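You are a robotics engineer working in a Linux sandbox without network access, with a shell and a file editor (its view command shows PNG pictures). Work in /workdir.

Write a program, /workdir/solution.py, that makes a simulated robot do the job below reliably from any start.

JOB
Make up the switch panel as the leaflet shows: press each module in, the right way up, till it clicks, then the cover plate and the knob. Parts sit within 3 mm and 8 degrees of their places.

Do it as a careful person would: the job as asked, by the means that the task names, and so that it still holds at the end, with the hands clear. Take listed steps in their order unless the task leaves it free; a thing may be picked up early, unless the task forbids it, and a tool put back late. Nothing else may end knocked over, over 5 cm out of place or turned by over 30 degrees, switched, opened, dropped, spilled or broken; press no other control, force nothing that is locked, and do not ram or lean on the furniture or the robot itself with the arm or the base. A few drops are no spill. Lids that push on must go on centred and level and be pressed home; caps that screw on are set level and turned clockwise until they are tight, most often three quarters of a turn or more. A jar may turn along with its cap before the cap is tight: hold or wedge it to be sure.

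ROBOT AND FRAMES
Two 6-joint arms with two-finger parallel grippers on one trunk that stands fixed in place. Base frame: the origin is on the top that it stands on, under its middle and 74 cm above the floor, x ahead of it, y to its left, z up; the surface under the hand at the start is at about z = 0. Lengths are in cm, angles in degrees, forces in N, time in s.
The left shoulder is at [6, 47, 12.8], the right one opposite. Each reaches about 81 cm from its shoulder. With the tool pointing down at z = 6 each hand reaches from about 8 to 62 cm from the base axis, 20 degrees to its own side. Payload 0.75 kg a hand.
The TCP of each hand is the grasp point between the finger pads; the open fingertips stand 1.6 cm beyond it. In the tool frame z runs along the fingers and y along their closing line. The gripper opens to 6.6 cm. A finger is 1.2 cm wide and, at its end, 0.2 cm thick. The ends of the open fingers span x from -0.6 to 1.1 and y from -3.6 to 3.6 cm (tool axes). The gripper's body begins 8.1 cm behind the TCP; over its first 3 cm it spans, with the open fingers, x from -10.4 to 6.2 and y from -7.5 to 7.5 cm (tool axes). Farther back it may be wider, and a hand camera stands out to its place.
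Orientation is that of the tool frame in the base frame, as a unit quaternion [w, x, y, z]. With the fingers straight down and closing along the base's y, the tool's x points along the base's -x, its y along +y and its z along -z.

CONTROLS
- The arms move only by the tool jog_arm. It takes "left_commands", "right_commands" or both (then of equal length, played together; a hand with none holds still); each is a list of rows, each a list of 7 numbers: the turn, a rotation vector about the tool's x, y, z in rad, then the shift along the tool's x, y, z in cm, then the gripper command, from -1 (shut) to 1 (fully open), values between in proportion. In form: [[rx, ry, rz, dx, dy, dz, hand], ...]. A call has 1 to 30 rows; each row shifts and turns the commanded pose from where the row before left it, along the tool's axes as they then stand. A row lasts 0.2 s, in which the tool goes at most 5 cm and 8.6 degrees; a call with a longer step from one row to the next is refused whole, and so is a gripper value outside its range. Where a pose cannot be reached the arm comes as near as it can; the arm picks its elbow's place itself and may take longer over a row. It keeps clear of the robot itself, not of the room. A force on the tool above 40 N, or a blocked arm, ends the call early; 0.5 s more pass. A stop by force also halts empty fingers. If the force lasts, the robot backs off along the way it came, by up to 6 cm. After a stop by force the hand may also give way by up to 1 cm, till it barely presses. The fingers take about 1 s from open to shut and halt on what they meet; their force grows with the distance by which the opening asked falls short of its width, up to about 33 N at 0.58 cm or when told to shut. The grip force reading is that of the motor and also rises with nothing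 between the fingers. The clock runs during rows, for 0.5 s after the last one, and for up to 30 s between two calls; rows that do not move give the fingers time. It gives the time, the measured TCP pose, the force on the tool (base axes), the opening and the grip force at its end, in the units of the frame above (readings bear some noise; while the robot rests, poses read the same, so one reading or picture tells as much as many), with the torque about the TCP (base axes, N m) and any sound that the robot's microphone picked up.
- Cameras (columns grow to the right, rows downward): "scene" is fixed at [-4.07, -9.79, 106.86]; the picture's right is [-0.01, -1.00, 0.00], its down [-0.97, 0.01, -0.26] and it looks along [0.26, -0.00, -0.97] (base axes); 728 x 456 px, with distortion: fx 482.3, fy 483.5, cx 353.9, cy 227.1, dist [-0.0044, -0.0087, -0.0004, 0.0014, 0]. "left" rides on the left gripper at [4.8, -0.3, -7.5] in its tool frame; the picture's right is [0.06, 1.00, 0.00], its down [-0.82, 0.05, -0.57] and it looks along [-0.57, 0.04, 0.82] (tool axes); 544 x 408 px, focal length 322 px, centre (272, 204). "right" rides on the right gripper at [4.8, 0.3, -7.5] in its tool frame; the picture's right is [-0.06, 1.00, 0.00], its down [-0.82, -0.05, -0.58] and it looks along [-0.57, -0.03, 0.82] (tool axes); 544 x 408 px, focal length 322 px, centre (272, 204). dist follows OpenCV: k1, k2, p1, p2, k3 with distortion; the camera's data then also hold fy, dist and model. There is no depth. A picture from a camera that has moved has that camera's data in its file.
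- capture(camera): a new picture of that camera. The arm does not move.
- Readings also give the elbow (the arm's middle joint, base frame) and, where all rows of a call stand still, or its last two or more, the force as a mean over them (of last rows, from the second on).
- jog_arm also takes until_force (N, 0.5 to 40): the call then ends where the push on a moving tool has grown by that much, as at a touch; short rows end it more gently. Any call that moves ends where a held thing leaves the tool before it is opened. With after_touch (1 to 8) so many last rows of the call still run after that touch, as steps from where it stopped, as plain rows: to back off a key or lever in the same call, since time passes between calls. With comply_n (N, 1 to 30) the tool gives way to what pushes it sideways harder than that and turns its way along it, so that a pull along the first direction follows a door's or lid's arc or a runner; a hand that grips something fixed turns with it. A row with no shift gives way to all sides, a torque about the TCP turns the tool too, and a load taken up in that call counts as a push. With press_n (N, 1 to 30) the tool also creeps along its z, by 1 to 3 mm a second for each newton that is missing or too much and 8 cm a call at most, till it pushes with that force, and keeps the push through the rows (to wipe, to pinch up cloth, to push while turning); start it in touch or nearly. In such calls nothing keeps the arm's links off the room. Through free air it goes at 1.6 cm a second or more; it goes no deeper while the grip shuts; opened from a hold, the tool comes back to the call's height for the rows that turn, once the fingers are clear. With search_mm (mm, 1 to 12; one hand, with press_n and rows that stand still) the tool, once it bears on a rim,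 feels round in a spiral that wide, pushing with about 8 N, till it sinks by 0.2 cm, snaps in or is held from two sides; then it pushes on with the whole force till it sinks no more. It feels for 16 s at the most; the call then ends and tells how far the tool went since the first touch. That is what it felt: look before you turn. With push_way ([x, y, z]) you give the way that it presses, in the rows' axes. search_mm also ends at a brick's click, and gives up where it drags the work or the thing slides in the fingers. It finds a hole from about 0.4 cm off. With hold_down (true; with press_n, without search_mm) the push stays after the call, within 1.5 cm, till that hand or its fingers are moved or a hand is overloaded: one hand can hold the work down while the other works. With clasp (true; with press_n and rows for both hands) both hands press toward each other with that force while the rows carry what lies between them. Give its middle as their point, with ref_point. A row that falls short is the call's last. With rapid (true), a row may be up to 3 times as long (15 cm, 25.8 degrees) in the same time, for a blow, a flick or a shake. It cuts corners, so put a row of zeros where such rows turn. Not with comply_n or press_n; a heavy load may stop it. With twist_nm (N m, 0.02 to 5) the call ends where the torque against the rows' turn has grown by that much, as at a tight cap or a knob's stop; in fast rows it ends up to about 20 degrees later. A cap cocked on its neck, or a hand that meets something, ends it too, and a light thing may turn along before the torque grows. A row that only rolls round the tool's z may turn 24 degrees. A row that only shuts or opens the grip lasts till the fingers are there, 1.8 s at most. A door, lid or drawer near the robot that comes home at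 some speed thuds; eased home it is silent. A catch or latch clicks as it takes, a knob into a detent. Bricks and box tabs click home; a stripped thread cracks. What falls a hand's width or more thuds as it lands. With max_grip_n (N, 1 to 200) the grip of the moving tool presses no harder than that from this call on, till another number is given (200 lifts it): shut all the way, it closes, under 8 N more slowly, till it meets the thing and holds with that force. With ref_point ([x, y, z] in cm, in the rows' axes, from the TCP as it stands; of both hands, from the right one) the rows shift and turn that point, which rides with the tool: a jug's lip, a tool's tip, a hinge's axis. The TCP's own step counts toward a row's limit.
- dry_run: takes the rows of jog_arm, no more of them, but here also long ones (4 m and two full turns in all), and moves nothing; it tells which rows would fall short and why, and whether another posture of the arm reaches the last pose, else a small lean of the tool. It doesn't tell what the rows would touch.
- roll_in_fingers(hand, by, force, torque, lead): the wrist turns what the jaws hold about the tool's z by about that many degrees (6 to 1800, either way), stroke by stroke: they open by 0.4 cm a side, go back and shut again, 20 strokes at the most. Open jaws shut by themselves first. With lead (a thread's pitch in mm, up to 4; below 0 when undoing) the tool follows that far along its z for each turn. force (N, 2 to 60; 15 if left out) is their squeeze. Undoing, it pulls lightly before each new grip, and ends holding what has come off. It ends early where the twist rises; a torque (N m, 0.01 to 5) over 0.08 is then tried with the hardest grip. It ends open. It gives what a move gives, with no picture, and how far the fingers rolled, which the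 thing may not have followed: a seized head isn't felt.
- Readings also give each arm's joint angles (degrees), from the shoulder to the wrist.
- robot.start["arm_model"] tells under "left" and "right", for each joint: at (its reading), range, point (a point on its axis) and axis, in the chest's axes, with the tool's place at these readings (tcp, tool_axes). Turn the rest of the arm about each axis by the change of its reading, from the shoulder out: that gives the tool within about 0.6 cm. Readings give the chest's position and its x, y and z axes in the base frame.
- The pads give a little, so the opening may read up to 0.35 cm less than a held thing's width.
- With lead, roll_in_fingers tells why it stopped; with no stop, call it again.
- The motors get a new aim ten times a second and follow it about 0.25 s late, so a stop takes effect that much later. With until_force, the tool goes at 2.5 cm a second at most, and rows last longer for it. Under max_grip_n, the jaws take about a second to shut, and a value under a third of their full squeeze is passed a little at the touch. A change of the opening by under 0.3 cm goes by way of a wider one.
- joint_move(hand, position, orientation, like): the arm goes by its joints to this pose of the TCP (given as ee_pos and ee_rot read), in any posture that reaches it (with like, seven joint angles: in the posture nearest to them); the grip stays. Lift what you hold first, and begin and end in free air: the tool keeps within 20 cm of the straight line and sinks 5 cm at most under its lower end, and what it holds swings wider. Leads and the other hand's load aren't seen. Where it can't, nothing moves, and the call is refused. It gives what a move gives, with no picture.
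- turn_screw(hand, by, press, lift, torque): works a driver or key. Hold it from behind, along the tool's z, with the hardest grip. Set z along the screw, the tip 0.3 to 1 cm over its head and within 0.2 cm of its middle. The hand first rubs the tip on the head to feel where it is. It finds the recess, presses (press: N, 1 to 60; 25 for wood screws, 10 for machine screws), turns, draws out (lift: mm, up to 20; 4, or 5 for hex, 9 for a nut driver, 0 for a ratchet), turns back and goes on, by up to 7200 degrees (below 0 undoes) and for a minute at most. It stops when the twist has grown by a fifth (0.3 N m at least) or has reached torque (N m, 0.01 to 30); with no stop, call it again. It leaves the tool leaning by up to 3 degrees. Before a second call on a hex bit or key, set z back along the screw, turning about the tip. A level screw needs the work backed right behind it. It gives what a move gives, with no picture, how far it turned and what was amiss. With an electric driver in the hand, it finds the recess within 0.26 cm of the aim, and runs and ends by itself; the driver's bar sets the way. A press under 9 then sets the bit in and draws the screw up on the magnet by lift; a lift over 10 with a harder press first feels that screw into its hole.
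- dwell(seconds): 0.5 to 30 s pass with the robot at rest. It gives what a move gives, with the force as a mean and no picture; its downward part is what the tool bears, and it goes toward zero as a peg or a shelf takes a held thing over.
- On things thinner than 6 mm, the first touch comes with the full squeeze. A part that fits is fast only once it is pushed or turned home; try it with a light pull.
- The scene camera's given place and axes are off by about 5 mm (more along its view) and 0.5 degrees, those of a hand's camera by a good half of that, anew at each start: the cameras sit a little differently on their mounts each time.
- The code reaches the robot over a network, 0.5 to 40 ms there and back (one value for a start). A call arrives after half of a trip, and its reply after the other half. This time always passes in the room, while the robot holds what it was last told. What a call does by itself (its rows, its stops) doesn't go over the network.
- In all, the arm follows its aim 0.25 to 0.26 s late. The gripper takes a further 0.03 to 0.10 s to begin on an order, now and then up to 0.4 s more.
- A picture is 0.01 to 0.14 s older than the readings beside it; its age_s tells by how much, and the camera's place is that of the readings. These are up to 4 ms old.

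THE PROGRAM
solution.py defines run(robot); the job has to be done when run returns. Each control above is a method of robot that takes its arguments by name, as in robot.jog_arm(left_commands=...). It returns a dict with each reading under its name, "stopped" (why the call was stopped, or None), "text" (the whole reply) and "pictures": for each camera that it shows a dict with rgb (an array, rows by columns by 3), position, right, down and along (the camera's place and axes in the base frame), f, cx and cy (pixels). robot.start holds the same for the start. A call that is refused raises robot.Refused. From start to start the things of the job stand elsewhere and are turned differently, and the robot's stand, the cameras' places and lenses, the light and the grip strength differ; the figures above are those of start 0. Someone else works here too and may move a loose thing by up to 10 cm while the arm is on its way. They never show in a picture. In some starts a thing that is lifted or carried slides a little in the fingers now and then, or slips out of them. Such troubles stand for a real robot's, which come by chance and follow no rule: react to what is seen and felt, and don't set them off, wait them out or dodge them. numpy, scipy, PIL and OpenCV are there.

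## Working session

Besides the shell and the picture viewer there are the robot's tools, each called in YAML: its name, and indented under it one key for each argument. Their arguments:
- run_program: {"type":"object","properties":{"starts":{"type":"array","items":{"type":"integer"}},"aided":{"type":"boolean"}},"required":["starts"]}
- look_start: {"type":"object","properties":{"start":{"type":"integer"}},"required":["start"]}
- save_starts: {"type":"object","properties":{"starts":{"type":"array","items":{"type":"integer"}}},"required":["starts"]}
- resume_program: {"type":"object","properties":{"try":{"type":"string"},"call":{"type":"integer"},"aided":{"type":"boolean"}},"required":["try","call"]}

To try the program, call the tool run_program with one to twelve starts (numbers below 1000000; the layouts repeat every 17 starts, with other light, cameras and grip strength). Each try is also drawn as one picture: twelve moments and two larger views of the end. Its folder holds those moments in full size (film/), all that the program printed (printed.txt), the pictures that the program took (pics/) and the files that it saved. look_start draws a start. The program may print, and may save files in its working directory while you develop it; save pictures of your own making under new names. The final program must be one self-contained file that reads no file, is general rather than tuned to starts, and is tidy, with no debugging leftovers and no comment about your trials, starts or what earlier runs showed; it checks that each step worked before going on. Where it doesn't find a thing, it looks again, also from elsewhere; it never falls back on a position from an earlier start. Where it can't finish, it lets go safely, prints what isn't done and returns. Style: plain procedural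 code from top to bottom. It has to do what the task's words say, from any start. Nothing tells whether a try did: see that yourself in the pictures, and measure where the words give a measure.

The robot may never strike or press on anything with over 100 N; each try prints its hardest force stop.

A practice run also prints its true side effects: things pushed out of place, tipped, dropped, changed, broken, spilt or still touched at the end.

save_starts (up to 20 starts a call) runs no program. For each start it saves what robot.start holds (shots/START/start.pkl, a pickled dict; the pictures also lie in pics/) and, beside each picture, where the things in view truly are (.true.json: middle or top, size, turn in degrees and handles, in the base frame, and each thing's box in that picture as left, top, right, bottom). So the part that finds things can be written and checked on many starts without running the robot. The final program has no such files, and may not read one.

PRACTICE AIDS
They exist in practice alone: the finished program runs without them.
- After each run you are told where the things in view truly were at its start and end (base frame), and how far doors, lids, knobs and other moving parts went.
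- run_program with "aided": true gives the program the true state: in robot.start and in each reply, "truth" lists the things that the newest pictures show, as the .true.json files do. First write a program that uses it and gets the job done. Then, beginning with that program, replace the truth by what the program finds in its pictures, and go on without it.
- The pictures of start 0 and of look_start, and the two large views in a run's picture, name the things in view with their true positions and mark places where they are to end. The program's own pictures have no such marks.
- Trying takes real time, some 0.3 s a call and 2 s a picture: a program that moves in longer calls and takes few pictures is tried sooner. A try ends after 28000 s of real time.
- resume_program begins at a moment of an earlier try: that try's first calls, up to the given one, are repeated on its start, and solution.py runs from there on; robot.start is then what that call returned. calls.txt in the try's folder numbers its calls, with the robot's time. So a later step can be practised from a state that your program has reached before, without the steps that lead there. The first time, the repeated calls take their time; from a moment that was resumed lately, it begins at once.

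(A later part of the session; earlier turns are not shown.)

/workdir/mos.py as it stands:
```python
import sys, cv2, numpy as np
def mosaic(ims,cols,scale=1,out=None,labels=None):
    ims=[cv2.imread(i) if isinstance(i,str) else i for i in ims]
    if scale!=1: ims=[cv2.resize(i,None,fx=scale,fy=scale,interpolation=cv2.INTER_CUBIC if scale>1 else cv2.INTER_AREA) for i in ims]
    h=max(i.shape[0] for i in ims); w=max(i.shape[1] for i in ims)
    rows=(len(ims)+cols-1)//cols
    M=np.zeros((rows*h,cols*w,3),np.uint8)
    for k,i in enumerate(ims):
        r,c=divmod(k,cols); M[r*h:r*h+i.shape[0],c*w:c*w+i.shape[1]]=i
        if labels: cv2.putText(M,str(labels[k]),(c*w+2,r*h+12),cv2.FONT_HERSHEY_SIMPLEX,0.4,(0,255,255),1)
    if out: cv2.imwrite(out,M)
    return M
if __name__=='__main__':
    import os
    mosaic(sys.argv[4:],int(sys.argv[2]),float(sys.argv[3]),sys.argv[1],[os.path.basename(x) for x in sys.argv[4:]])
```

```bash
cd /workdir && cat src/h_job.py
```

```text
# ---------------------------------------------------------------- picking up and putting down

ROUGH = np.array([1.5, 1.5, 1.5, 0.12, 0.12, 0.2])


def still_holds(job, arm):
    """False once the part has left the fingers; where that happened is noted."""
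    held = arm["held"]
    if held and arm["width"] < held["width"] - 0.9:
        trace("LOST", held["kind"], arm["width"], carry(true_tool(arm), TIP))
        job["lost"], arm["held"] = {"kind": held["kind"], "place": true_tool(arm) @ held["in_hand"]}, None
    return bool(arm["held"])


def agrees(part, planned):
    """Whether a part is as planned. If it looks the same in several turns, it is given the one nearest to the plan."""
    kind = part["kind"] if upright(part["place"]) else shape_of(part["kind"])
    step = {"knob": 5, "blank": 180, "amber": 180, "cover": 180}.get(kind, 360)
    if not upright(part["place"]):
        step = {"knob": 5, "socket": 90}.get(kind, 180)
    part["place"] = min((part["place"] @ turned(z=turn) for turn in range(0, 360, step)),
                        key=lambda place: norm(gap(place, planned["place"])[:3]))
    same = kind == (planned["kind"] if upright(part["place"]) else shape_of(planned["kind"]))
    return same and norm(gap(part["place"], planned["place"])[:3]) < 15


def find_again(job, arm, planned, near):
    """The planned part as the hand's camera now shows it, or None if it isn't there like that."""
    view = look(arm)
    if not near:
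        notice_parts(job, view, arm)
    old = next((part for part in job["parts"] if norm(place_of(part) - place_of(planned)) < 2.5), planned)
    part = track(view, old, 12 if near or "searched" in old else 30)
    job["parts"] = without(job["parts"], old)
    if part is None:
        if near:
            notice_parts(job, view, arm)
        return None
    if near and part["kind"] not in ("cover", "knob") and upright(part["place"]):
        kind, place, clear = read_face(view, shape_of(part["kind"]), part["place"])
        trace("face", kind, clear)
        if clear > 0.05:
            part.update(kind=kind, place=place, blur=0.03)
    job["parts"].append(part)
    return part if agrees(part, planned) else None


def pick(job, arm, planned, grip):
    """Take hold of a part and lift it. False if the hand can't get there or the fingers miss it.

    If the part turns out to lie otherwise than planned, it is only noted as it is.
    """
    opening = grip["width"] + PLAY
    if not go_to(job, arm, hover(planned["place"] @ grip["tool"]), opening):
        return False
    part = find_again(job, arm, planned, False)
    if not part:
        return True
    tool = part["place"] @ grip["tool"]
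    play = 0.6 if part["kind"] == "cover" else PLAY
    if strain(arm, tool) + crowding(job, arm, obstacles(job, but=part), tool, grip["width"] + play) == np.inf:
        return norm(gap(part["place"], planned["place"])[3:]) > 0.3
    if not glide(arm, over(tool), 2.0):
        return False
    part = find_again(job, arm, part, True)
    if not part:
        return True
    tool = part["place"] @ grip["tool"]
    if settle(arm, over(tool), TIP, 2 * ROUGH) and glide(arm, tool, 1.0):
        settle(arm, tool, TIP, ROUGH * (1, 1, 1, 1, 1, 0.5))
    miss = carry(inverse(tool) @ true_tool(arm), TIP) - TIP
    trace("grasp", miss)
    if max(abs(miss) / (0.5, 0.5, 0.35)) > 1:
        return False
    set_opening(arm, 0)
    trace("width", arm["width"], grip["width"])
    if not -0.6 < arm["width"] - grip["width"] < 0.2:
        set_opening(arm, opening)
        job["parts"], job["lost"] = without(job["parts"], part), part
        return False
    in_hand = inverse(true_tool(arm)) @ part["place"]
    in_hand[:3, :3], in_hand[1, 3] = inverse(grip["tool"])[:3, :3], 0
    arm["held"] = dict(part, in_hand=in_hand, width=grip["width"], known=upright(part["place"]))
    job["parts"], job["looked"] = without(job["parts"], part), []
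    if rise(arm) and still_holds(job, arm):
        see_held(arm, look(arm))
    return True


def let_go(arm, play):
    set_opening(arm, arm["held"]["width"] + play)
    arm["held"] = None


def put_down(job, arm, place):
    """Put the held part on the table. False if the hand can't get there."""
    held = arm["held"]
    planned = place @ inverse(held["in_hand"])
    if not go_to(job, arm, hover(planned)):
        return False
    view = look(arm)
    see_held(arm, view)
    notice_parts(job, view, arm)
    tool = place @ inverse(held["in_hand"])
    if norm(gap(tool, planned)[:3]) > 8 or any(norm(place_of(part) - place[:3, 3]) < 5 for part in job["parts"]):
        return True
    if not (glide(arm, over(tool), 2.0) and glide(arm, over(tool, 0.6), 1.0)):
        return False
    dip(arm, true_tool(arm)[2, 3] - tool[2, 3] + 0.3)
    if still_holds(job, arm):
        let_go(arm, PLAY)
        job["upset"] |= place[2, 2] < 0.99
        if upright(place):
            place = resting(held["kind"], turned(z=heading(place)), *place_of(dict(held, place=place))[:2])
        job["parts"].append({"kind": held["kind"], "place": place, "blur": 0.1 if held["known"] else 1.0})
        if rise(arm):
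            notice_parts(job, look(arm), arm)
    return True


# ---------------------------------------------------------------- setting in and pressing home


def sight_target(job, arm, target, sunk=False):
    """Where a pose on the frame lies as the hand's camera now shows it; None if panel or held part don't show."""
    if not still_holds(job, arm):
        return None
    view, held = look(arm), arm["held"]
    if not see_held(arm, view, sunk):
        return None
    return see_panel(job, view, target, held["kind"], [true_tool(arm) @ held["in_hand"]])


def line_up(job, arm, step, target):
    """Hold the part over its target so that the shoulder alone can lower it in. Gives the target as seen, or None."""
    held, goal = arm["held"], None
    planned = held["in_hand"]
    for _ in range(6):
        goal = sight_target(job, arm, target)
        if goal is None or norm(gap(held["in_hand"], planned)[:3]) > 8:
            return None
        entering = goal @ moved(z=step["entry"]) @ inverse(held["in_hand"])
        ready = swung(arm, entering, step["over"] - step["entry"])
        miss = gap(true_tool(arm) @ held["in_hand"], ready @ held["in_hand"])
        trace("miss", miss)
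        if max(abs(miss) / step["tolerance"]) < 1.4:
            break
        if norm(miss[3:]) > 0.6 and not glide(arm, ready, 1.2):
            return None
        if not settle(arm, ready, held["in_hand"][:3, 3], step["tolerance"]):
            return None
    return goal


def set_in(job, arm, step, target):
    """Lower the held part into its place and let go of it. False if it doesn't go in."""
    held, ends = arm["held"], np.array([(0, 0, 0), step["top"]])
    tool = job["frame"] @ target @ moved(z=step["release"]) @ inverse(held["in_hand"])
    goal = line_up(job, arm, step, target) if go_to(job, arm, hover(tool)) else None
    for leeway in (0, 0, 0.2 * (held["width"] > 2.3)):
        if goal is None:
            break
        dip(arm, (inverse(goal) @ true_tool(arm) @ held["in_hand"])[2, 3] - step["release"] + 0.1)
        goal = sight_target(job, arm, target, sunk=True)
        if goal is not None:
            miss = carry(inverse(goal) @ true_tool(arm) @ held["in_hand"], ends) - ends
            trace("lowered", miss.ravel(), six(inverse(goal) @ true_tool(arm) @ held["in_hand"])[:3])
            if abs(miss[:, :2]).max() > 0.45:
                break
            if miss[0, 2] < step["caught"] + leeway:
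                let_go(arm, 0.6)
                return True
    return False


def see_set(job, view, step, target):
    """The target and the pose of the part that has been set in there, as a picture shows them.

    The pose is None if the part doesn't show there, or has tipped over. Of a module that is home only the face shows.
    """
    kind, goal = step["kind"], job["frame"] @ target
    seen = see_panel(job, view, target, kind, [goal, goal @ moved(z=step["entry"])])
    goal = goal if seen is None else seen
    if "slot" in step:
        (plate, paint), *marks = FACES[kind]
        fit = fit_edges(view, [(plate[-4:] * (1.03, 1.015, 1), paint), *marks], goal, goal @ moved(z=FACE_HEIGHT),
                        (0.5, 0.5, 0.7, 0.06, 0.06, 0.08), reaches=(5, 4, 3, 2))
        trace("home", fit["share"], six(inverse(goal) @ fit["place"]))
        if fit["share"] > 0.78:
            return goal, fit["place"]
    tilts = {"cover": ((0, 0, 0), (0, 3, 0), (0, -3, 0)), "knob": ((0, 0, 0),)}.get(kind, ((0, 0, 0), (7, 0, 0), (-7, 0, 0)))
    slack = (2, 2, 0.01 if kind == "knob" else 2, *2 * [0.4 if kind == "cover" else 0.1], 0.5)
    fit = best_of([fit_edges(view, FACES[kind], goal @ pose(tilt, (0, 0, z)), goal, slack)
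                   for z in np.linspace(0, step["entry"], 5) for tilt in tilts], "share")
    trace("lies", fit["share"], six(inverse(goal) @ fit["place"]))
    return goal, fit["place"] if fit["share"] > {"knob": 0.36, "cover": 0.55}.get(kind, 0.68) else None


def press(arm, spot, opening, forces, slides=()):
    """Press straight down on a spot with the fingertips, harder and harder till something snaps.

    The fingertips then rub through the given slides, with the last force.
    """
    tool, snaps = true_tool(arm), arm["sounds"].count("snap")
    tool[:3, 3] += spot + (0, 0, 0.6) - carry(tool, TIP)
    down = (-tool[2, :3]).tolist()
    going = (set_opening(arm, opening) and glide(arm, moved(z=RISE - 0.6) @ tool, 2.0) and glide(arm, tool, 1.0)
             and settle(arm, tool, TIP, ROUGH * (2, 2, 2, 1, 1, 1.5)))
    for force in forces:
        if going and arm["sounds"].count("snap") == snaps:
            going = send(arm, [arm["aim"]] * 7, press_n=force, push_way=down)
            trace("press", force, carry(true_tool(arm), TIP) - spot)
    if going and len(slides):
        arm["aim"], touching = resting_aim(arm), true_tool(arm)
        follow(arm, [moved(*slide) @ touching for slide in slides], press_n=forces[-1], push_way=down)
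        trace("rubbed", carry(true_tool(arm), TIP) - spot)
    arm["aim"] = arm["q"].copy()
    glide(arm, moved(z=RISE + 1) @ true_tool(arm), 1.5, 0.0)
    reset_aim(arm)


def come_over(job, step, target, opening, shunned=()):
    """Bring the hand that can best press on a part over its place. Gives the arm and its pose at the part, or None twice."""
    for _ in range(3):
        arm, tool = press_pose(dict(job, failed=job["failed"] + 2 * list(shunned)),
                               carry(job["frame"] @ target, step["top"]), step["spread"])
        if arm is None or go_to(job, arm, hover(tool), opening):
            return arm, tool
        job["failed"].append(tool)
    return None, None


def press_home(job, step, target):
    """Press a part that has been set in till it has snapped and sits flush. False if it doesn't, or isn't there.

    A cover plate that rides on the modules is first slid off them.
    """
    kind, presses, blind = step["kind"], 0, []
    for _ in range(10):
        arm, tool = come_over(job, step, target, 5, blind) if len(blind) < 3 else (None, None)
        if arm is None:
            break
        view = look(arm)
        goal, place = see_set(job, view, step, target)
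        if place is None:
            blind.append(tool)
            continue
        offset = inverse(goal) @ place
        if offset[2, 3] < (0.8 if kind == "knob" else 0.25) and "snap" in job["sounds"]:
            return True
        if presses and "slot" in step:
            seen, turn, clear = read_face(view, shape_of(kind), place)
            if clear > 0.5 and not agrees({"kind": seen, "place": turn}, {"kind": kind, "place": place}):
                break
        if presses == 4:
            return offset[2, 3] < 0.15
        if kind == "cover" and carry(offset, np.vstack(BODIES[kind]) * (1, 1, 0))[:, 2].max() > 0.45:
            back = (goal - place)[:3, 3] * (1, 1, 0)
            slides = [back * share for share in (0.3, 0.6, 1)] + list(back + np.tile(disc(0.3, 0, count=10), (2, 1)))
            press(arm, carry(place, step["top"]), 0, (3, 4), slides)
        else:
            presses += 1
            forces = (8, 14, 20, 26, 30, 30) if "slot" in step else (8, 14, 18)
            press(arm, carry(place, step["top"]), step["spread"], forces)
    return False


def press_again(job, steps):
    """A pop tells that a catch has let go, which doesn't show: press all that is in once more, till none pops."""
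    for _ in range(4):
        if not job["popped"] and "pop" not in job["sounds"]:
            return True
        job["popped"] = False
        job["sounds"].clear()
        for step in [step for step in steps if step["done"] and not (step["kind"] == "regulator" and steps[-1]["done"])]:
            arm, _ = come_over(job, step, step["targets"][0], step["spread"])
            if arm:
                press(arm, carry(job["frame"] @ step["targets"][0], step["top"]), step["spread"], (12, 18))
    return False


# ---------------------------------------------------------------- the job

TRIES = 24


def list_steps(job):
    """For each part in turn: its targets on the frame, the spot to press on, and how exactly to line it up.

    The heights over the target tell where it is lined up (over), where it meets its place (entry),
    how far it is lowered (release) and how far it must have come to be let go (caught).
    """
    steps = []
    for slot in job["slots"]:
        turns = (0, 180) if slot["kind"] in ("blank", "amber") else (0,)
        top = SOLIDS[slot["kind"]][2 if slot["kind"] in ("plain", "red", "amber") else 1][0][:, 2].max()
        steps.append({"kind": slot["kind"], "slot": slot, "targets": [seat(slot) @ turned(z=turn) for turn in turns],
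                      "over": 3.8, "entry": 2.5, "caught": 1.65, "release": 1.4 if slot["kind"] in WIDE else 1.2,
                      "clear": 1.4, "top": (0.2 * (slot["kind"] == "red"), 0, top),
                      "tolerance": np.array([1.2, 1.2, 1.0, 0.06, 0.06, 0.25])})
    steps.append({"kind": "cover", "targets": [np.eye(4), turned(z=180)],
                  "over": 2.2, "entry": 0.85, "caught": 1.8, "release": 0.95, "clear": 2.2, "top": (0, 0, 0.8),
                  "tolerance": np.array([0.6, 0.6, 0.25, 0.05, 0.05, 0.25])})
    regulator = next(seat(slot) for slot in job["slots"] if slot["kind"] == "regulator") @ moved(z=FACE_HEIGHT)
    steps.append({"kind": "knob", "targets": [regulator @ turned(z=turn) for turn in range(0, 360, 30)],
                  "over": 1.9, "entry": 1.1, "caught": 0.85, "release": 0.45, "clear": 0.7, "top": (0, 0, 1.6),
                  "tolerance": np.array([1.5, 1.5, 20, 0.04, 0.04, 0.25])})
    return [dict(step, done=False, tries=0, in_doubt=False, spread=2.0 * (step["kind"] == "regulator")) for step in steps]


def astray(job, part):
    """Whether a loose part lies on its side, or on the panel."""
    x, y, _ = carry(inverse(job["frame"]), place_of(part))
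    return part["kind"] != "cover" and (not upright(part["place"]) or abs(x) < 12.5 and abs(y) < 10)


def blocked(job, step):
    """Whether a fallen part lies where the step's part is to go."""
    goal = {"kind": step["kind"], "place": job["frame"] @ step["targets"][0] @ moved(z=step["clear"])}
    return any(covers(goal, part) for part in job["parts"] if "searched" in part and part["kind"] != "cover")


def choose_move(job, step):
    """The next move for the held part, else for a part that has gone astray, else for a part of the step's kind."""
    goals = [job["frame"] @ target @ moved(z=step["clear"]) for target in step["targets"] if not blocked(job, step)]
    for arm in job["arms"]:
        if arm["held"]:
            wanted = goals and arm["held"]["known"] and arm["held"]["kind"] == step["kind"]
            return wanted and best_plan(job, [arm["held"]], goals, arm) or way_down(job, arm)
    strays = [part for part in job["parts"] if astray(job, part) and still_loose(job, part["kind"])]
    fitting = [part for part in job["parts"] if goals and part["kind"] == step["kind"] and not astray(job, part)]
    return step["tries"] < TRIES / 2 and best_plan(job, strays, []) or best_plan(job, fitting, goals)


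def fallen_in(job, step):
    """The target over which a loose part of the step's kind lies, ready to be pressed; None if there is none."""
    corners = np.vstack(BODIES[step["kind"]])
    for part, target in itertools.product(job["parts"], step["targets"]):
        goal = {"kind": step["kind"], "place": job["frame"] @ target}
        if covers(goal, part) and agrees(part, goal) and abs(carry(part["place"] - goal["place"], corners)[:, :2]).max() < 0.8:
            job["parts"] = without(job["parts"], part)
            return target
    return None


def make_move(job, step, move):
    """Pick a part up, put it down or set it in. Gives its target once it has been set in, else None."""
    arm, grip, part = move["arm"], move["grip"], move["part"]
    trace("plan", part["kind"], move["cost"], arm["hand"], "held" if arm["held"] else part["place"][:2, 3], grip["width"],
          six(grip["tool"] @ turned(y=180)), move["end"][:3, 3], move["goal"])
    if not arm["held"]:
        if not pick(job, arm, part, grip):
            job["failed"].append(part["place"] @ grip["tool"])
    elif move["goal"] is None:
        if not put_down(job, arm, move["end"]):
            job["failed"].append(move["end"] @ grip["tool"])
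    else:
        step["in_doubt"] = "slot" in step
        if set_in(job, arm, step, step["targets"][move["goal"]]):
            return step["targets"][move["goal"]]
        job["failed"].append(move["end"] @ grip["tool"])
    return None


def do_step(job, step):
    """Fetch a part of the step's kind, set it in and press it home. False if that doesn't come off.

    After a mishap a module may still be in the slot, so that is looked at again before another one is fetched.
    """
    job["looked"], step["tries"] = [], 0
    while step["tries"] < TRIES:
        holding = any([still_holds(job, arm) for arm in job["arms"]])
        job["popped"] |= "pop" in job["sounds"]
        job["sounds"].clear()
        if job["lost"]:
            find_lost(job)
        if step["in_doubt"] and not holding and not blocked(job, step):
            step["in_doubt"] = False
            trace("IN DOUBT")
            if press_home(job, step, step["targets"][0]):
                return True
        move = choose_move(job, step)
        target = make_move(job, step, move) if move else fallen_in(job, step)
        if not move and target is None:
            if holding or not look_further(job, step["kind"]):
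                return False
            continue
        step["tries"] += 1
        if target is not None:
            if press_home(job, step, target):
                return True
            job["lost"] = {"kind": step["kind"], "place": job["frame"] @ target}
    return False


def find_frame(job):
    """Find the panel's frame and the leaflet, and calibrate both arms on the frame. Gives the view from above, or None.

    What the arms hide is seen with the arms elsewhere. A place where the hands' cameras show no frame is struck off.
    """
    view, wrong = look_from_above(job), []
    for swing in (0, 45, -45, 0):
        for arm in job["arms"]:
            aside = pose((0, 0, arm["side"] * swing), shoulder(arm) * (1, 1, 0)) @ pose((0, 180, 0), (25, 0, 27))
            near = drawn_in(arm, true_tool(arm), 25, 27)
            follow(arm, sweep(arm, true_tool(arm), near) + sweep(arm, near, aside))
        view = patched(look_from_above(job), view)
        score, frame = match_plate(masked(view, wrong, 0), FRAME_TOP, frame_weights, range(-141, -38, 3))
        fit = fit_edges(view, SOLIDS["frame"][:1], frame, frame, (0.01, 0.01, 3, 1, 1, 0.01), reaches=(4, 3, 2))
        trace("frame", score, fit["share"], six(fit["place"]))
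        if score > 0.2 and fit["share"] > 0.6:
            job.update(frame=fit["place"], frame_in_scene=fit["place"], leaflet=find_leaflet(view, fit["place"]))
            for arm in job["arms"]:
                calibrate(job, arm)
            if any(arm["sightings"] for arm in job["arms"]):
                return view
            wrong.append(carry(frame, slab(*FRAME_HALF, 0)))
    return None


def begin(robot):
    """Find the panel, calibrate both arms on it and note the loose parts. None if the panel doesn't show."""
    sounds = []
    job = {"robot": robot, "arms": [make_arm(robot, hand, sounds) for hand in ("left", "right")], "sounds": sounds,
           "slots": [dict(slot, home=False) for slot in leaflet_slots()], "cover_home": False, "parts": [], "rests": [],
           "frame": np.eye(4), "frame_in_scene": np.eye(4), "failed": [], "looked": [], "searched": [], "lost": None,
           "seen": np.zeros(len(TABLE_SPOTS)), "fell": None, "upset": False, "popped": False}
    for arm in job["arms"]:
        reset_aim(arm)
    view = find_frame(job)
    if view is None:
        return None
    for arm in job["arms"]:
        if len(arm["sightings"]) < 5:
            calibrate(job, arm)
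        trace("errors", arm["errors"], six(job["frame"]))
    job["leaflet"], view["place"] = scene_error(job) @ job["leaflet"], scene_error(job) @ view["place"]
    find_cover(job, view)
    notice_parts(job, view)
    survey(job)
    while cover_missing(job) and look_further(job, "cover"):
        pass
    return job


def finish(job):
    """Put down what is still held and draw both hands back."""
    for arm in job["arms"]:
        for _ in range(4):
            move = still_holds(job, arm) and way_down(job, arm)
            if move and not put_down(job, arm, move["end"]):
                job["failed"].append(move["end"] @ move["grip"]["tool"])
    for arm in job["arms"]:
        park(job, arm)


def run(robot):
    job = begin(robot)
    if job is None:
        print("Nothing is done: the panel's frame was not found.")
        return
    steps, fast = list_steps(job), True
    for stage in (steps[:-2], steps[-2:-1], steps[-1:]):
        for step in stage + stage:
            if not step["done"]:
                trace("STEP", step["kind"])
                step["done"] = do_step(job, step)
                step.get("slot", {})["home"] = step["done"]
                job["upset"] = not step["done"] or any(astray(job, part) for part in job["parts"])
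        job["cover_home"] = steps[-2]["done"]
        fast = press_again(job, steps)
        if not all(step["done"] for step in stage):
            break
    finish(job)
    undone = [step["kind"] for step in steps if not step["done"]]
    if undone:
        print("Not done:", ", ".join(undone))
    if not fast:
        print("A catch keeps letting go; not all parts may be fast.")
```

```bash
cd /workdir && cat dev.py; echo -----; cat resume.py; echo ----; cat harness.py; echo ----; cat build.sh; ls runs/045_start9012/pics | head -12; ls runs/045_start9012/pics | grep scene; grep -c dry_run runs/045_start9012/calls.txt
```

```text
import pickle, json, time, sys, glob
for f in sorted(glob.glob('/workdir/src/[a-y]_*.py')): exec(compile(open(f).read(),f,'exec'))
from mos import mosaic
np.set_printoptions(precision=2,suppress=True,linewidth=200)
def show(view,items,sc=2,free=None,im=None):
    if im is None: im=cv2.resize(view['rgb'].astype(np.uint8)[...,::-1],None,fx=sc,fy=sc,interpolation=cv2.INTER_CUBIC)
    for solids,place in items:
        pts=outline(unmasked(view),solids,inverse(view['place'])@place)[0]
        for q in (world_pixels(view,carry(place,pts))+0.5)*sc-0.5: cv2.circle(im,tuple(np.round(q*8).astype(int)),8,(0,255,255),-1,cv2.LINE_AA,3)
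    return im
def trace(*a): print(*[f'{x:.2f}' if isinstance(x,float) else x for x in a])
def load(run):
    return pickle.load(open(glob.glob(f'/workdir/runs/{run:03d}_*')[0]+'/log.pkl','rb')) if isinstance(run,int) else pickle.load(open(f'/workdir/runs/{run}/log.pkl','rb'))
def views(L): return {e['n']:e for e in L if e['tag']=='view'}
def restore(e):
    v=make_view(dict(e['cam'],rgb=cv2.imdecode(e['rgb'],1)),e['cam']['place']); v['free']=cv2.imdecode(e['free'],0).astype(np.float32)/255
    job=pickle.loads(e['job']); job.setdefault('looked',[]); job['arms']=pickle.loads(e['arms']); arm=[a for a in job['arms'] if a['hand']==e['hand']]
    return v,job,(arm[0] if arm else None)
def sheet(L,ns,cols=4,sc=0.9,out='v/a.png'):
    V=views(L); ims=[]
    for n in ns:
        im=cv2.imdecode(V[n]['rgb'],1)[...,::-1]; im=np.ascontiguousarray(cv2.resize(im,(544,408)) if im.shape[1]!=544 else im); cv2.putText(im,str(n),(5,18),0,0.6,(0,0,255),2); ims.append(im)
    mosaic(ims,cols,sc,out)
-----
import sys,pickle,base64,subprocess
run,n=sys.argv[1],int(sys.argv[2]); subprocess.run(['bash','build.sh'])
e=[e for e in pickle.load(open(f'runs/{run}/log.pkl','rb')) if e['tag']=='view' and e['n']==n][0]
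blob=base64.b64encode(pickle.dumps((e['job'],e['arms']))).decode()
open('solution.py','a').write(f'''
import base64
_steps=list_steps
def begin(robot):
    j,a=_pickle.loads(base64.b64decode("{blob}")); job=_pickle.loads(j); job["robot"]=robot; job.setdefault("fell",None); job.setdefault("searched",[]); job["looked"]=[]; job["arms"]=_pickle.loads(a)
    for arm in job["arms"]: arm["robot"]=robot; arm["sounds"]=job["sounds"]
    _STATE["job"]=job; _STATE["n"]={n}
    for arm in job["arms"]: send(arm,[arm["aim"]])
    return job
def list_steps(job):
    return [dict(s, done=bool("slot" in s and s["slot"]["home"] or s["kind"]=="cover" and job["cover_home"])) for s in _steps(job)]
'''+(open(sys.argv[3]).read() if len(sys.argv)>3 else ''))
----


# ---- practice harness
import pickle as _pickle, time as _time, traceback as _tb
np.set_printoptions(precision=2, suppress=True, linewidth=220)
_LOG, _STATE = [], {"t": 0.0, "n": 0, "limit": 2600}
_KNOWN = ("stopped", "text", "time_s", "pictures", "truth", "chest", "left_", "right_", "left j", "right j")
def extras(reply):
    return {k: v for k, v in reply.items() if not k.startswith(_KNOWN) or k == "stopped" and v}
def trace(*a):
    line = f"{_STATE['n']:4d} {_STATE['t']:6.1f} " + " ".join(f"{x:.2f}" if isinstance(x, float) else str(x) for x in a)
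    open("trace.txt", "a").write(line + "\n")
class _Robot:
    def __init__(self, robot): self._r = robot; self.start = robot.start; self.Refused = robot.Refused
    def __getattr__(self, name):
        def call(**k):
            if _STATE["t"] > _STATE["limit"]: raise RuntimeError("practice limit")
            r = getattr(self._r, name)(**k); _STATE["n"] += 1; _STATE["t"] = r.get("time_s", _STATE["t"])
            if name == "dry_run": trace("dry", r["text"][:150]); return r
            _STATE["last"] = r
            if r.get("stopped"): trace("STOPPED", name, r["stopped"])
            if name != "capture" and extras(r) or r.get("heard") and name == "capture": trace("extra", name, extras(r))
            return r
        return call
_look, _follow, _run, _begin, _above = look, follow, run, begin, look_from_above
def _keep(view, **k):
    job = _STATE.get("job")
    _LOG.append(dict(k, tag="view", n=_STATE["n"], truth=_STATE["last"].get("truth"), rgb=cv2.imencode(".png", view["rgb"].astype(np.uint8))[1], free=cv2.imencode(".png", (view["free"] * 255).astype(np.uint8))[1],
        cam={key: view[key] for key in ("f", "fy", "cx", "cy", "dist", "place") if key in view},
        job=job and _pickle.dumps({key: v for key, v in job.items() if key not in ("robot", "arms", "looked")}), arms=job and _pickle.dumps([{key: v for key, v in a.items() if key not in ("robot",)} for a in job["arms"]])))
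    return view
def look(arm): return _keep(_look(arm), hand=arm["hand"])
def look_from_above(job, *a, **k): _STATE["job"] = job; return _keep(_above(job, *a, **k), hand=None)
def follow(arm, path, learn=0.0, **k):
    q0, learned, known = arm["q"].copy(), arm["learned"].copy(), arm["aim_known"]; ok = _follow(arm, path, learn, **k); h = arm["hand"]
    _LOG.append(dict(tag="move", n=_STATE["n"], hand=h, q0=q0, q=arm["q"].copy(), aim=arm["aim"].copy(), path=[angles(arm, t) - arm["errors"][:6] for t in path], learn=learn, learned=learned, ok=ok, known=known, k=k, held=bool(arm["held"])))
    return ok
def run(robot):
    t = _STATE["t0"] = _time.time(); c = _time.process_time()
    try: _run(_Robot(robot))
    except Exception: print(_tb.format_exc()[-150:]); trace(_tb.format_exc())
    finally:
        _pickle.dump(_LOG, open("log.pkl", "wb")); print(f"wall {_time.time() - t:.0f} cpu {_time.process_time() - c:.0f} sim {_STATE['t']:.0f} calls {_STATE['n']}")
----
cd /workdir; cat src/[a-y]_*.py harness.py > solution.py; python3 -m py_compile solution.py; wc -l solution.py
000_left.json
000_left.png
000_right.json
000_right.png
000_scene.json
000_scene.png
003_scene.json
003_scene.png
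006_scene.json
006_scene.png
010_left.json
010_left.png
000_scene.json
000_scene.png
003_scene.json
003_scene.png
006_scene.json
006_scene.png
051_scene.json
051_scene.png
052_scene.json
052_scene.png
056_scene.json
056_scene.png
060_scene.json
060_scene.png
1053_scene.json
1053_scene.png
1058_scene.json
1058_scene.png
1061_scene.json
1061_scene.png
197_scene.json
197_scene.png
540_scene.json
540_scene.png
545_scene.json
545_scene.png
548_scene.json
548_scene.png
9
```

```bash
cd /workdir && cat src/c_vision.py
```

```text
# ---------------------------------------------------------------- pictures


def given_place(picture):
    left, _, right = np.linalg.svd(np.stack([picture["right"], picture["down"], picture["along"]], 1))
    place = moved(*picture["position"])
    place[:3, :3] = left @ right
    return place


def pixels(view, points):
    """Where points given in the camera's frame show in its picture."""
    depth = np.maximum(points[..., 2], 0.3)
    x, y = points[..., 0] / depth, points[..., 1] / depth
    if "dist" in view:
        k1, k2, p1, p2, k3 = view["dist"]
        r = np.minimum(x * x + y * y, 2.0)
        gain = 1 + r * (k1 + r * (k2 + r * k3))
        x, y = x * gain + 2 * p1 * x * y + p2 * (r + 2 * x * x), y * gain + p1 * (r + 2 * y * y) + 2 * p2 * x * y
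    return np.stack([view["f"] * x + view["cx"] - 0.5, view.get("fy", view["f"]) * y + view["cy"] - 0.5], -1)


def world_pixels(view, points):
    return pixels(view, carry(inverse(view["place"]), points))


def sample(image, at):
    return cv2.remap(image, at[..., 0].astype(np.float32), at[..., 1].astype(np.float32), cv2.INTER_LINEAR)


def fill_hull(image, at, value):
    hull = cv2.convexHull(np.clip(at, -4000, 4000).astype(np.float32))
    cv2.fillConvexPoly(image, np.round(hull * 8).astype(np.int32), value, cv2.LINE_8, 3)


def soft_step(value, width):
    return 0.5 + 0.5 * np.tanh(value / (2 * width))


def make_view(picture, place):
    """A picture with its camera's place and, for each pixel, its likeness to table, light, dark and warm."""
    view = {key: picture[key] for key in ("f", "fy", "cx", "cy", "dist") if key in picture}
    rgb = np.asarray(picture["rgb"], np.float32)
    smooth = cv2.GaussianBlur(rgb, (0, 0), 0.9) + 4
    teal = np.log((smooth[..., 1] + smooth[..., 2]) / (2 * smooth[..., 0]))
    light = np.log(smooth[..., 1])
    lit = smooth[..., 1] > 45
    table = lit & (abs(teal - np.percentile(teal[lit], 95)) < 0.1)
    teal -= np.median(teal[table])
    light -= np.median(light[table])
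    is_table, is_warm, is_light = soft_step(teal + 0.14, 0.025), soft_step(-teal - 0.55, 0.05), soft_step(light + 0.12, 0.07)
    neutral = (1 - is_table) * (1 - is_warm)
    view.update(place=place, rgb=rgb, free=np.ones(rgb.shape[:2], np.float32),
                smooth=cv2.GaussianBlur(rgb, (0, 0), 0.7),
                classes=np.dstack([is_table, neutral * is_light, neutral * (1 - is_light), is_warm]).astype(np.float32))
    return view


def masked(view, hulls, margin):
    """The view with the given convex bodies of the world struck off its map of usable pixels."""
    free = np.ones_like(view["free"])
    for points in hulls:
        local = carry(inverse(view["place"]), points)
        ahead, behind = local[local[:, 2] > 2, None], local[None, local[:, 2] <= 2]
        cuts = ahead + (behind - ahead) * (ahead[..., 2:] - 2) / (ahead[..., 2:] - behind[..., 2:])
        if len(ahead):
            fill_hull(free, pixels(view, np.vstack([ahead[:, 0], cuts.reshape(-1, 3)])), 0)
    return dict(view, free=cv2.erode(free, np.ones((2 * margin + 1, 2 * margin + 1))) * view["free"])


def unmasked(view):
    return dict(view, free=np.ones_like(view["free"]))


def patched(view, older):
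    """The view with its unusable pixels filled in from an older picture of the same fixed camera."""
    filled = {key: np.where(view["free"][..., None] > 0, view[key], older[key]) for key in ("rgb", "smooth", "classes")}
    return dict(view, free=np.maximum(view["free"], older["free"]), **filled)


def layers(solids, local):
    """Solids from the farthest to the nearest, for a part posed in the camera's frame; boxes show their faces too."""
    eye, result = inverse(local)[:3, 3], []
    for points, paint in solids if eye[2] > max(points[:, 2].max() for points, _ in solids[:2]) else solids[::-1]:
        result.append((points, paint))
        for axis, sign in itertools.product(range(3 * paint.endswith("box")), (-1, 1)):
            along = sign * points[:, axis]
            if sign * eye[axis] - along.max() > 0.12 * norm(eye):
                result.append((points[along > along.max() - 0.1] + 0.02 * sign * np.eye(3)[axis], f"{paint} {axis}"))
    return result


def inside(polygon, at):
    sides = np.roll(polygon, -1, 0) - polygon
    offsets = at[:, None] - polygon[None]
    return (sides[:, 0] * offsets[..., 1] - sides[:, 1] * offsets[..., 0] >= 0).all(1)


def outline(view, solids, local):
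    """Points on a part's visible outlines and their normals in the picture, which point to the lighter side.

    Also tells for each point how much an edge counts that gets darker that way instead, and the points' spacing.
    """
    drawn = []
    for points, paint in layers(solids, local):
        at = pixels(view, carry(local, points))
        order = cv2.convexHull(at.astype(np.float32), returnPoints=False).ravel()
        drawn.append((points[order], at[order], paint))
    corners, owners = np.vstack([d[0] for d in drawn]), np.repeat(range(len(drawn)), [len(d[0]) for d in drawn])
    sides = np.vstack([np.roll(d[0], -1, 0) - d[0] for d in drawn])
    spans = np.vstack([np.roll(d[1], -1, 0) - d[1] for d in drawn])
    lengths = np.linalg.norm(spans, axis=1)
    spacing = np.clip(lengths.sum() / 150, 2, 6)
    counts = np.clip(lengths / spacing, 1, 60).astype(int) * (lengths >= 1)
    side = np.repeat(range(len(counts)), counts)
    shares = (np.arange(len(side)) - np.repeat(np.cumsum(counts) - counts, counts) + 0.5) / counts[side]
    points, owners = corners[side] + shares[:, None] * sides[side], owners[side]
    normals = spans[side, ::-1] * (1, -1) / lengths[side, None]
    in_camera = carry(local, points)
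    at = pixels(view, in_camera)
    shades = np.array([SHADE[paint] for _, _, paint in drawn] + [SHADE[None]])
    within, beyond = np.full(len(at), -1), np.full(len(at), -1)
    for index, (_, polygon, _) in enumerate(drawn):
        if len(polygon) > 2:
            within[inside(polygon, at - 0.3 * normals)] = index
            beyond[inside(polygon, at + 0.6 * normals)] = index
    step = shades[beyond] - shades[owners]
    keep = (within <= owners) & (step != 0) & (in_camera[:, 2] > 1)
    if len(at):
        keep &= sample(view["free"], at[None])[0] > 0.99
    doubt = np.where(abs(step) < 0.09, 1, np.where(beyond >= 0, 0, 0.5))
    return points[keep], normals[keep] * np.sign(step[keep, None]), doubt[keep], spacing


def nearest_edges(view, at, normals, doubt, reach):
    """Offset along each normal to the best edge nearby, and whether there is one."""
    steps = np.arange(-reach - 1.5, reach + 1.6, 0.5)
    across = np.stack([-normals[:, 1], normals[:, 0]], 1)
    line = at[:, None] + steps[None, :, None] * normals[:, None]
    profile = sum(sample(view["smooth"], line + side * across[:, None]) for side in (-1.5, 0, 1.5)) / 3
    jump = np.linalg.norm(profile[:, 2:] ** 2 - profile[:, :-2] ** 2, axis=2)
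    change = np.log((profile[:, 2:] + 20) / (profile[:, :-2] + 20))
    contrast = np.sqrt(np.mean(change ** 2, 2))
    trust = np.where(change.sum(2) > 0, 1, doubt[:, None])
    steps = steps[1:-1]
    peaks = (jump[:, 1:-1] >= jump[:, :-2]) & (jump[:, 1:-1] >= jump[:, 2:])
    merit = peaks * np.sqrt(np.minimum(contrast, 0.25) * trust)[:, 1:-1] * np.exp(-0.5 * (steps[1:-1] / reach) ** 2)
    rows, best = np.arange(len(at)), merit.argmax(1) + 1
    before, peak, after = jump[rows, best - 1], jump[rows, best], jump[rows, best + 1]
    offsets = steps[best] + 0.25 * np.clip((before - after) / np.minimum(before - 2 * peak + after, -1e-6), -1, 1)
    return offsets, (merit.max(1) > 0) & (contrast[rows, best] > 0.028)


def best_shift(view, solids, starts, reach):
    """Of the given poses, each slid about in the picture by up to reach pixels, the one that lies best on edges."""
    smooth = cv2.GaussianBlur(np.log(view["smooth"][..., :2].mean(2) + 20), (0, 0), 1.6)
    slope = np.dstack([cv2.Sobel(smooth, cv2.CV_32F, 1, 0), cv2.Sobel(smooth, cv2.CV_32F, 0, 1)]) / 8
    slope *= (view["free"] / (np.linalg.norm(slope, axis=2) + 0.015))[..., None]
    half = reach // 2
    slope = np.pad(slope[::2, ::2], ((half + 1, half + 1), (half + 1, half + 1), (0, 0)))
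    best_score, best = -np.inf, starts[0]
    for start in starts:
        local = inverse(view["place"]) @ start
        points, normals, doubt, _ = outline(unmasked(view), solids, local)
        score = np.zeros((2 * half + 1, 2 * half + 1))
        for (u, v), normal, weight in zip(np.round(pixels(view, carry(local, points)) / 2).astype(int) + 1, normals, doubt):
            jump = slope[v:v + 2 * half + 1, u:u + 2 * half + 1] @ normal
            score += np.maximum(jump, -weight * jump)
        score /= np.sqrt(len(points) + 1)
        if score.max() > best_score:
            v, u = np.unravel_index(score.argmax(), score.shape)
            turn = np.degrees(np.array([(half - v) * 1.86, (u - half) * 1.8, 0]) / view["f"])
            best_score, best = score.max(), view["place"] @ pose(turn) @ local
    return best


def fit_edges(view, solids, expected, pivot, slack, start=None, reaches=(8, 6, 4, 3, 2)):
    """Pose of a part that lays its outlines on the picture's edges.

    The part may turn and shift from its expected pose by about slack, along the axes of the pose pivot.
    Also tells the share of outline that found an edge, and its support, which grows with the outline's length too.
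    """
    to_camera, on_pivot = inverse(view["place"]) @ pivot, inverse(pivot) @ expected
    values = np.zeros(6) if start is None else six(inverse(pivot) @ start @ inverse(on_pivot))
    prior = np.diag(1 / np.asarray(slack, float) ** 2)

    def local(v):
        return to_camera @ pose(v[:3], v[3:]) @ on_pivot

    for reach in reaches:
        points, normals, doubt, spacing = outline(view, solids, local(values))
        if len(points) < 12:
            return {"place": expected, "share": 0.0, "support": 0.0}
        at = pixels(view, carry(local(values), points))
        offsets, found = nearest_edges(view, at, normals, doubt, reach)
        targets = at + offsets[:, None] * normals
        slopes = np.stack([((pixels(view, carry(local(values + step), points)) - at) * normals).sum(1) * 1e3
                           for step in np.eye(6) * 1e-3], 1)
        for _ in range(4):
            miss = ((targets - pixels(view, carry(local(values), points))) * normals).sum(1)
            weights = found / (1 + (miss / (0.25 * reach)) ** 2) / (0.5 * reach) ** 2
            values = values + np.linalg.solve(slopes.T @ (slopes * weights[:, None]) + prior,
                                              slopes.T @ (weights * miss) - prior @ values)
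    share = float(np.mean(found & (abs(miss) < 1.2)))
    length = len(points) * spacing * norm(local(values)[:3, 3]) / view["f"]
    return {"place": view["place"] @ local(values), "share": share, "support": length * (share - 0.35)}


def best_of(fits, measure="support"):
    return max(fits, key=lambda fit: fit[measure])


def close_up(view, centre, scale, size):
    """A made-up camera at the view's place that looks straight at a point, with the map of its pixels."""
    eye = view["place"][:3, 3]
    along = (centre - eye) / norm(centre - eye)
    right = np.cross(view["place"][:3, 1], along)
    right /= norm(right)
    place = moved(*eye)
    place[:3, :3] = np.stack([right, np.cross(along, right), along], 1)
    camera = {"place": place, "f": scale * norm(centre - eye), "cx": size / 2, "cy": size / 2}
    u, v = np.meshgrid(*2 * [(np.arange(size) + 0.5 - size / 2) / camera["f"]])
    return camera, world_pixels(view, carry(place, 50 * np.dstack([u, v, np.ones_like(u)])))


def paint_part(camera, solids, place, image, colours):
    local = inverse(camera["place"]) @ place
    for points, paint in layers(solids, local):
        fill_hull(image, pixels(camera, carry(local, points)), colours[paint])
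    return image


# ---------------------------------------------------------------- finding the loose parts

MATCH = {"white": (-1, 1, -0.2, 0.8), "dark": (-0.5, -0.3, 0.8, -0.8), "black": (-0.8, 0.4, 0.9, -0.8),
         "knob": (-0.6, 1, 0.5, -1), "ribs": (-0.5, 0.4, 0.8, -1)}
HALO = (0, -1, -0.35, -0.3)
FAMILY = {"blank": ("blank", "plain", "red", "amber"), "socket": WIDE, "charger": ("charger",), "knob": ("knob",)}
SIDES = {shape: (turned(y=87), turned(y=-87), turned(x=77), turned(x=-77)) for shape in FAMILY} | {"knob": (turned(y=90),)}


def shape_of(kind):
    return next((shape for shape, kinds in FAMILY.items() if kind in kinds), kind)


def middle(kind):
    return np.array([0, 0, {"knob": 0.8, "cover": 0.4}.get(kind, 1.7)])


def resting(kind, attitude, x, y, floor=0.0):
    """Pose of a part in this attitude that rests on the floor with its middle over x, y."""
    place = attitude @ moved(*-middle(kind))
    lowest = min(carry(place, points)[:, 2].min() for points, _ in SOLIDS[kind][:2])
    return moved(x, y, floor - lowest) @ place


def upright(place):
    return place[2, 2] > 0.9


def attitudes(shape, lying):
    """The turns in which a shape looks different, as it stands or else as it lies on a side or on its face."""
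    span = {"knob": 1, "socket": 90}.get(shape, 180)
    if not lying:
        return [turned(z=yaw) for yaw in range(0, span, 10)]
    face_down = [turned(z=yaw) @ turned(x=180) for yaw in range(0, span, 10) if shape != "knob"]
    sides = SIDES[shape][::4 if shape == "socket" else 2]
    return face_down + [turned(z=yaw) @ side for side in sides for yaw in range(0, 180 if shape == "knob" else 360, 10)]


def match_shape(view, spot, shape, turns):
    """The pose of a shape, resting near a spot in one of the given turns, that explains most of the picture."""
    scale, size, slide = 6, 84, 13
    camera, lookup = close_up(view, spot + (0, 0, 1.7), scale, size)
    seen = sample(view["free"], lookup)
    classes = sample(view["classes"], lookup) * seen[..., None]
    best = None
    for turn in turns:
        place = resting(shape, turn, *spot)
        colours = MATCH if upright(turn) else dict(MATCH, dark=MATCH["black"])
        weights = paint_part(camera, SOLIDS[shape][:2], place, np.zeros((size, size, 4), np.float32), colours)
        body = (weights[..., 0] < 0).astype(np.uint8)
        weights[cv2.dilate(body, np.ones((7, 7))) > cv2.dilate(body, np.ones((3, 3)))] = HALO
        inner = np.s_[slide:-slide, slide:-slide]
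        scores = cv2.matchTemplate(classes, weights[inner], cv2.TM_CCORR)
        if best is None or scores.max() > best[0]:
            v, u = np.unravel_index(scores.argmax(), scores.shape)
            ideal = weights[inner].max(2)
            shown = float((ideal * seen[v:v + len(ideal), u:u + len(ideal)]).sum())
            best = (float(scores.max()), place, u - slide, v - slide, shown, shown / float(ideal.sum()))
    score, place, u, v, shown, share = best
    centre, eye = carry(place, middle(shape)), camera["place"][:3, 3]
    ray = centre - eye + camera["place"][:3, :3] @ (u / scale, v / scale, 0)
    shift = eye + ray * (centre[2] - eye[2]) / ray[2] - centre
    return {"kind": shape, "place": moved(*shift) @ place, "score": score / scale ** 2,
            "match": score / max(shown, 1.0), "shown": share}


def read_face(view, shape, place):
    """Kind of module and way up that best explain the marks on a face, and how clearly they do.

    Glare can make black look white, so from near only the marks tell the charger from the other narrow modules.
    """
    scale, size = 16, 112
    centre = carry(place, (0, 0, FACE_HEIGHT))
    camera, lookup = close_up(view, centre, scale, size)
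    pixel = scale * norm(centre - view["place"][:3, 3]) / view["f"]
    blur = np.hypot(1.0, 0.9 * pixel)
    seen = np.log(cv2.GaussianBlur(sample(view["rgb"], lookup), (0, 0), 1.0) + 8)
    border = 0.2 + 0.8 * pixel / scale
    face = np.zeros((size, size), np.float32)
    fill_hull(face, world_pixels(camera, carry(place, slab(half_width(shape) - border, 2.25 - border, FACE_HEIGHT + 0.1))), 1)
    v, u = np.nonzero(face * sample(view["free"], lookup) > 0.99)
    if len(u) < 60 or camera["place"][:3, 2] @ place[:3, 2] > -0.3:
        return shape, place, 0.0
    u0, v0 = (u - size / 2) / size, (v - size / 2) / size
    trend = np.linalg.qr(np.stack([np.ones(len(u)), u0, v0, u0 * u0, u0 * v0, v0 * v0], 1))[0]

    def detail(values):
        level = values.mean(1, keepdims=True)
        colour = values - level
        return np.c_[level - trend @ (trend.T @ level), colour - colour.mean(0)].ravel()

    seen = detail(seen[v, u])
    costs = []
    kinds = FAMILY["blank"] + FAMILY["charger"] if shape != "socket" and pixel < 0.1 * scale else FAMILY[shape]
    for kind, yaw in itertools.product(kinds, (0, 90, 180, 270)):
        if yaw in (90, 270) and kind not in WIDE or yaw == 180 and kind in ("blank", "amber"):
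            continue
        drawn = np.full((size, size, 3), TINT[SOLIDS[kind][1][1]], np.float32)
        paint_part(camera, SOLIDS[kind][1:], place @ turned(z=yaw), drawn, TINT)
        drawn = detail(np.log(cv2.GaussianBlur(drawn, (0, 0), blur) + 0.04)[v, u])
        gain = np.clip(drawn @ seen / (drawn @ drawn + 1e-9), 0.35, 1.3)
        costs.append((float(np.sum((seen - gain * drawn) ** 2)), kind, yaw))
    costs.sort()
    return costs[0][1], place @ turned(z=costs[0][2]), (costs[1][0] / costs[0][0] - 1) * (len(u) > 0.85 * face.sum())


def place_of(part):
    return carry(part["place"], middle(part["kind"]))


def propped(view, part):
    """The part, drawn toward the camera if it would else be sunk into the table."""
    sunk = max(0, -0.2 - carry(part["place"], np.vstack(BODIES[part["kind"]]))[:, 2].min())
    ray = view["place"][:3, 3] - place_of(part)
    return dict(part, place=moved(*ray * sunk / ray[2]) @ part["place"])


def refine_part(view, table, part):
    """Fit a roughly placed part to the picture's edges and read which kind it is.

    Its blur tells how little the picture is to be trusted: the size of a pixel there, or more if the part is
    partly hidden, fits badly or has no clear face.
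    """
    pixel = norm(place_of(part) - view["place"][:3, 3]) / view["f"]
    reaches = [max(2, reach * min(1, 0.045 / pixel)) for reach in (8, 5, 3, 2)]
    tilt, clear = 0.4 if upright(part["place"]) else 6, 1.0
    for again in (False, True):
        if again and part["kind"] != "knob":
            part["kind"], part["place"], clear = read_face(view, shape_of(part["kind"]), part["place"])
        part.update(fit_edges(table, SOLIDS[part["kind"]], part["place"], moved(*place_of(part)),
                              (tilt, tilt, 10, 0.5, 0.5, 0.15), reaches=reaches))
    part["blur"] = pixel * (1 if part["shown"] > 0.97 and clear > 0.05 else 3) * (1 if upright(part["place"]) else 1.5)
    part["blur"] *= np.clip(0.85 / (part["share"] + 0.01), 1, 1.5) ** 6
    part["merit"] = part["score"] * part["share"] ** 2 * (1 if upright(part["place"]) else 0.8)
    return propped(view, part)


def examine(view, table, spot, upset):
    """The part near a spot, or None. After an upset it may also lie on a side or on its face."""
    found = []
    for lying in (False, True):
        rough = [match_shape(table, spot, shape, attitudes(shape, lying)) for shape in FAMILY]
        rough = [part for part in rough if part["match"] > 0.3 and part["shown"] > (0.9 if lying else 0.45)]
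        found += [refine_part(view, table, part) for part in rough if part["score"] > 0.65 * best_of(rough, "score")["score"]]
        best = best_of(found, "merit") if found else None
        if not upset or best and (best["shown"] < 0.8 or best["share"] > 0.85 and best["match"] > 0.6):
            break
    return best if best and best["share"] > 0.6 else None


def track(view, part, reach):
    """A known part with its pose fitted to a new picture, or None if it doesn't show near there."""
    kind, centre = part["kind"], moved(*place_of(part))
    tilt = 0.3 if part["place"][2, 2] > 0.999 else 4
    starts = [centre @ pose((0, 0, yaw), (0, 0, z)) @ inverse(centre) @ part["place"]
              for yaw in (-4, -2, 0, 2, 4) for z in ((-1.6, 0, 1.6) if kind == "cover" else (0,))]
    solids = SOLIDS[kind] if kind == "cover" else creased(SOLIDS[kind])
    solids = faceted(kind) if "searched" in part and part["place"][2, 2] < 0.98 else solids
    fit = fit_edges(view, solids, best_shift(view, solids, starts, reach), centre,
                    (tilt, tilt, 3, 0.3, 0.3, 0.2) if kind != "knob" or tilt > 1 else (tilt, tilt, 0.01, 0.3, 0.3, 0.06))
    trace("track", kind, fit["share"], gap(fit["place"], part["place"]))
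    return propped(view, dict(part, **fit)) if fit["share"] > 0.52 else None


def table_grid(step, z):
    x, y = np.meshgrid(np.arange(-10, 64, step), np.arange(-64, 64, step))
    return np.dstack([x, y, np.full(x.shape, z)])


def find_parts(view, table, upset):
    """All loose parts that a picture shows; table is the same view with all but the bare table masked."""
    grid = table_grid(0.25, 2.2)
    local = carry(inverse(view["place"]), grid)
    classes = sample(view["classes"] * table["free"][..., None], pixels(view, local))
    classes *= ((local[..., 2] > 1) & (np.linalg.norm(local, axis=2) < (170 if "dist" in view else 40)))[..., None]
    heap, around = cv2.GaussianBlur(classes @ (0, 1, 0.7, 1), (0, 0), 4), cv2.blur(classes, (41, 41))
    peaks = (heap == cv2.dilate(heap, np.ones((17, 17)))) & (heap > 0.16) & (around[..., 0] > 0.35 * around.sum(2))
    parts = [examine(view, table, spot * (1, 1, 0), upset) for spot in grid[peaks]]
    kept = []
    for part in sorted(filter(None, parts), key=lambda p: -p["merit"]):
        if all(norm(place_of(part) - place_of(other)) > 2.2 for other in kept):
            kept.append(part)
    return kept


# ---------------------------------------------------------------- finding the frame, the cover plate and the leaflet


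def match_plate(view, z, weigh, yaws):
    """Score and pose on a level plane where a plate's template matches best."""
    step = 0.4
    grid = table_grid(step, z)
    classes = sample(view["classes"] * view["free"][..., None], world_pixels(view, grid))
    x, y = np.meshgrid(*2 * [np.arange(-38, 39) * step])
    best = (-np.inf, None)
    for yaw in yaws:
        local = carry(turned(z=-yaw), np.dstack([x, y, 0 * x]))
        weights = weigh(abs(local[..., 0]), abs(local[..., 1])).astype(np.float32)
        scores = cv2.matchTemplate(classes, weights, cv2.TM_CCORR) / weights.max(2).sum()
        if scores.max() > best[0]:
            v, u = np.unravel_index(scores.argmax(), scores.shape)
            best = (float(scores.max()), moved(*grid[v + 38, u + 38]) @ turned(z=yaw))
    return best


def frame_weights(x, y):
    top = (x < FRAME_HALF[0]) & (y < FRAME_HALF[1])
    slots = (x < 9) & (abs(y - ROW_Y) < 1.9)
    around = ~top & (x < FRAME_HALF[0] + 2) & (y < FRAME_HALF[1] + 2)
    return (np.multiply.outer(top & ~slots, (-1, 1, 0, -1)) + np.multiply.outer(slots, (-1.5, 0.3, 0.6, -1))
            + np.multiply.outer(around, (0.5, -1, -0.3, 1)))


def cover_weights(x, y):
    whole = (x < 10.4) & (y < 7.8)
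    windows = (x < 9.05) & (abs(y - ROW_Y) < 2.3)
    around = ~whole & (x < 11.6) & (y < 9)
    return np.multiply.outer(whole & ~windows, (-1, 1, -1, -1)) + np.multiply.outer(windows | around, (0.5, -1, 0, 0.5))


def find_leaflet(view, frame):
    """Pose of the middle of the leaflet's front foot."""
    face = [(x, 0.364 * z, z) for x in np.arange(-20.25, 21, 1.5) for z in (0.8, 3)]
    face += [(x, 0.364 * z, z) for x in (-20.2, 20.2) for z in np.arange(1, 12.0)]
    around = [(x, -1.0, 0) for x in np.arange(-20.25, 21, 1.5)]
    around += [(x, 0.364 * z, z) for x in (-21.8, 21.8) for z in np.arange(1, 8.0)]
    offsets = np.stack(np.meshgrid(np.arange(-16, 16, 0.6), np.arange(-25, 25, 0.6), [0.0]), -1).reshape(-1, 1, 3)
    offsets = offsets + (frame[0, 3] + 24, frame[1, 3], 0)
    light = (view["classes"][..., 1] - view["classes"][..., 0]) * view["free"]
    best = (-np.inf, None)
    for yaw in range(-120, -59, 2):
        values = sample(light, world_pixels(view, offsets + carry(turned(z=yaw), face + around)))
        scores = (values[:, :len(face)].mean(1) - values[:, len(face):].mean(1)) / 2
        if scores.max() > best[0]:
            best = (float(scores.max()), moved(*offsets[scores.argmax(), 0]) @ turned(z=yaw))
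    return best[1]
```

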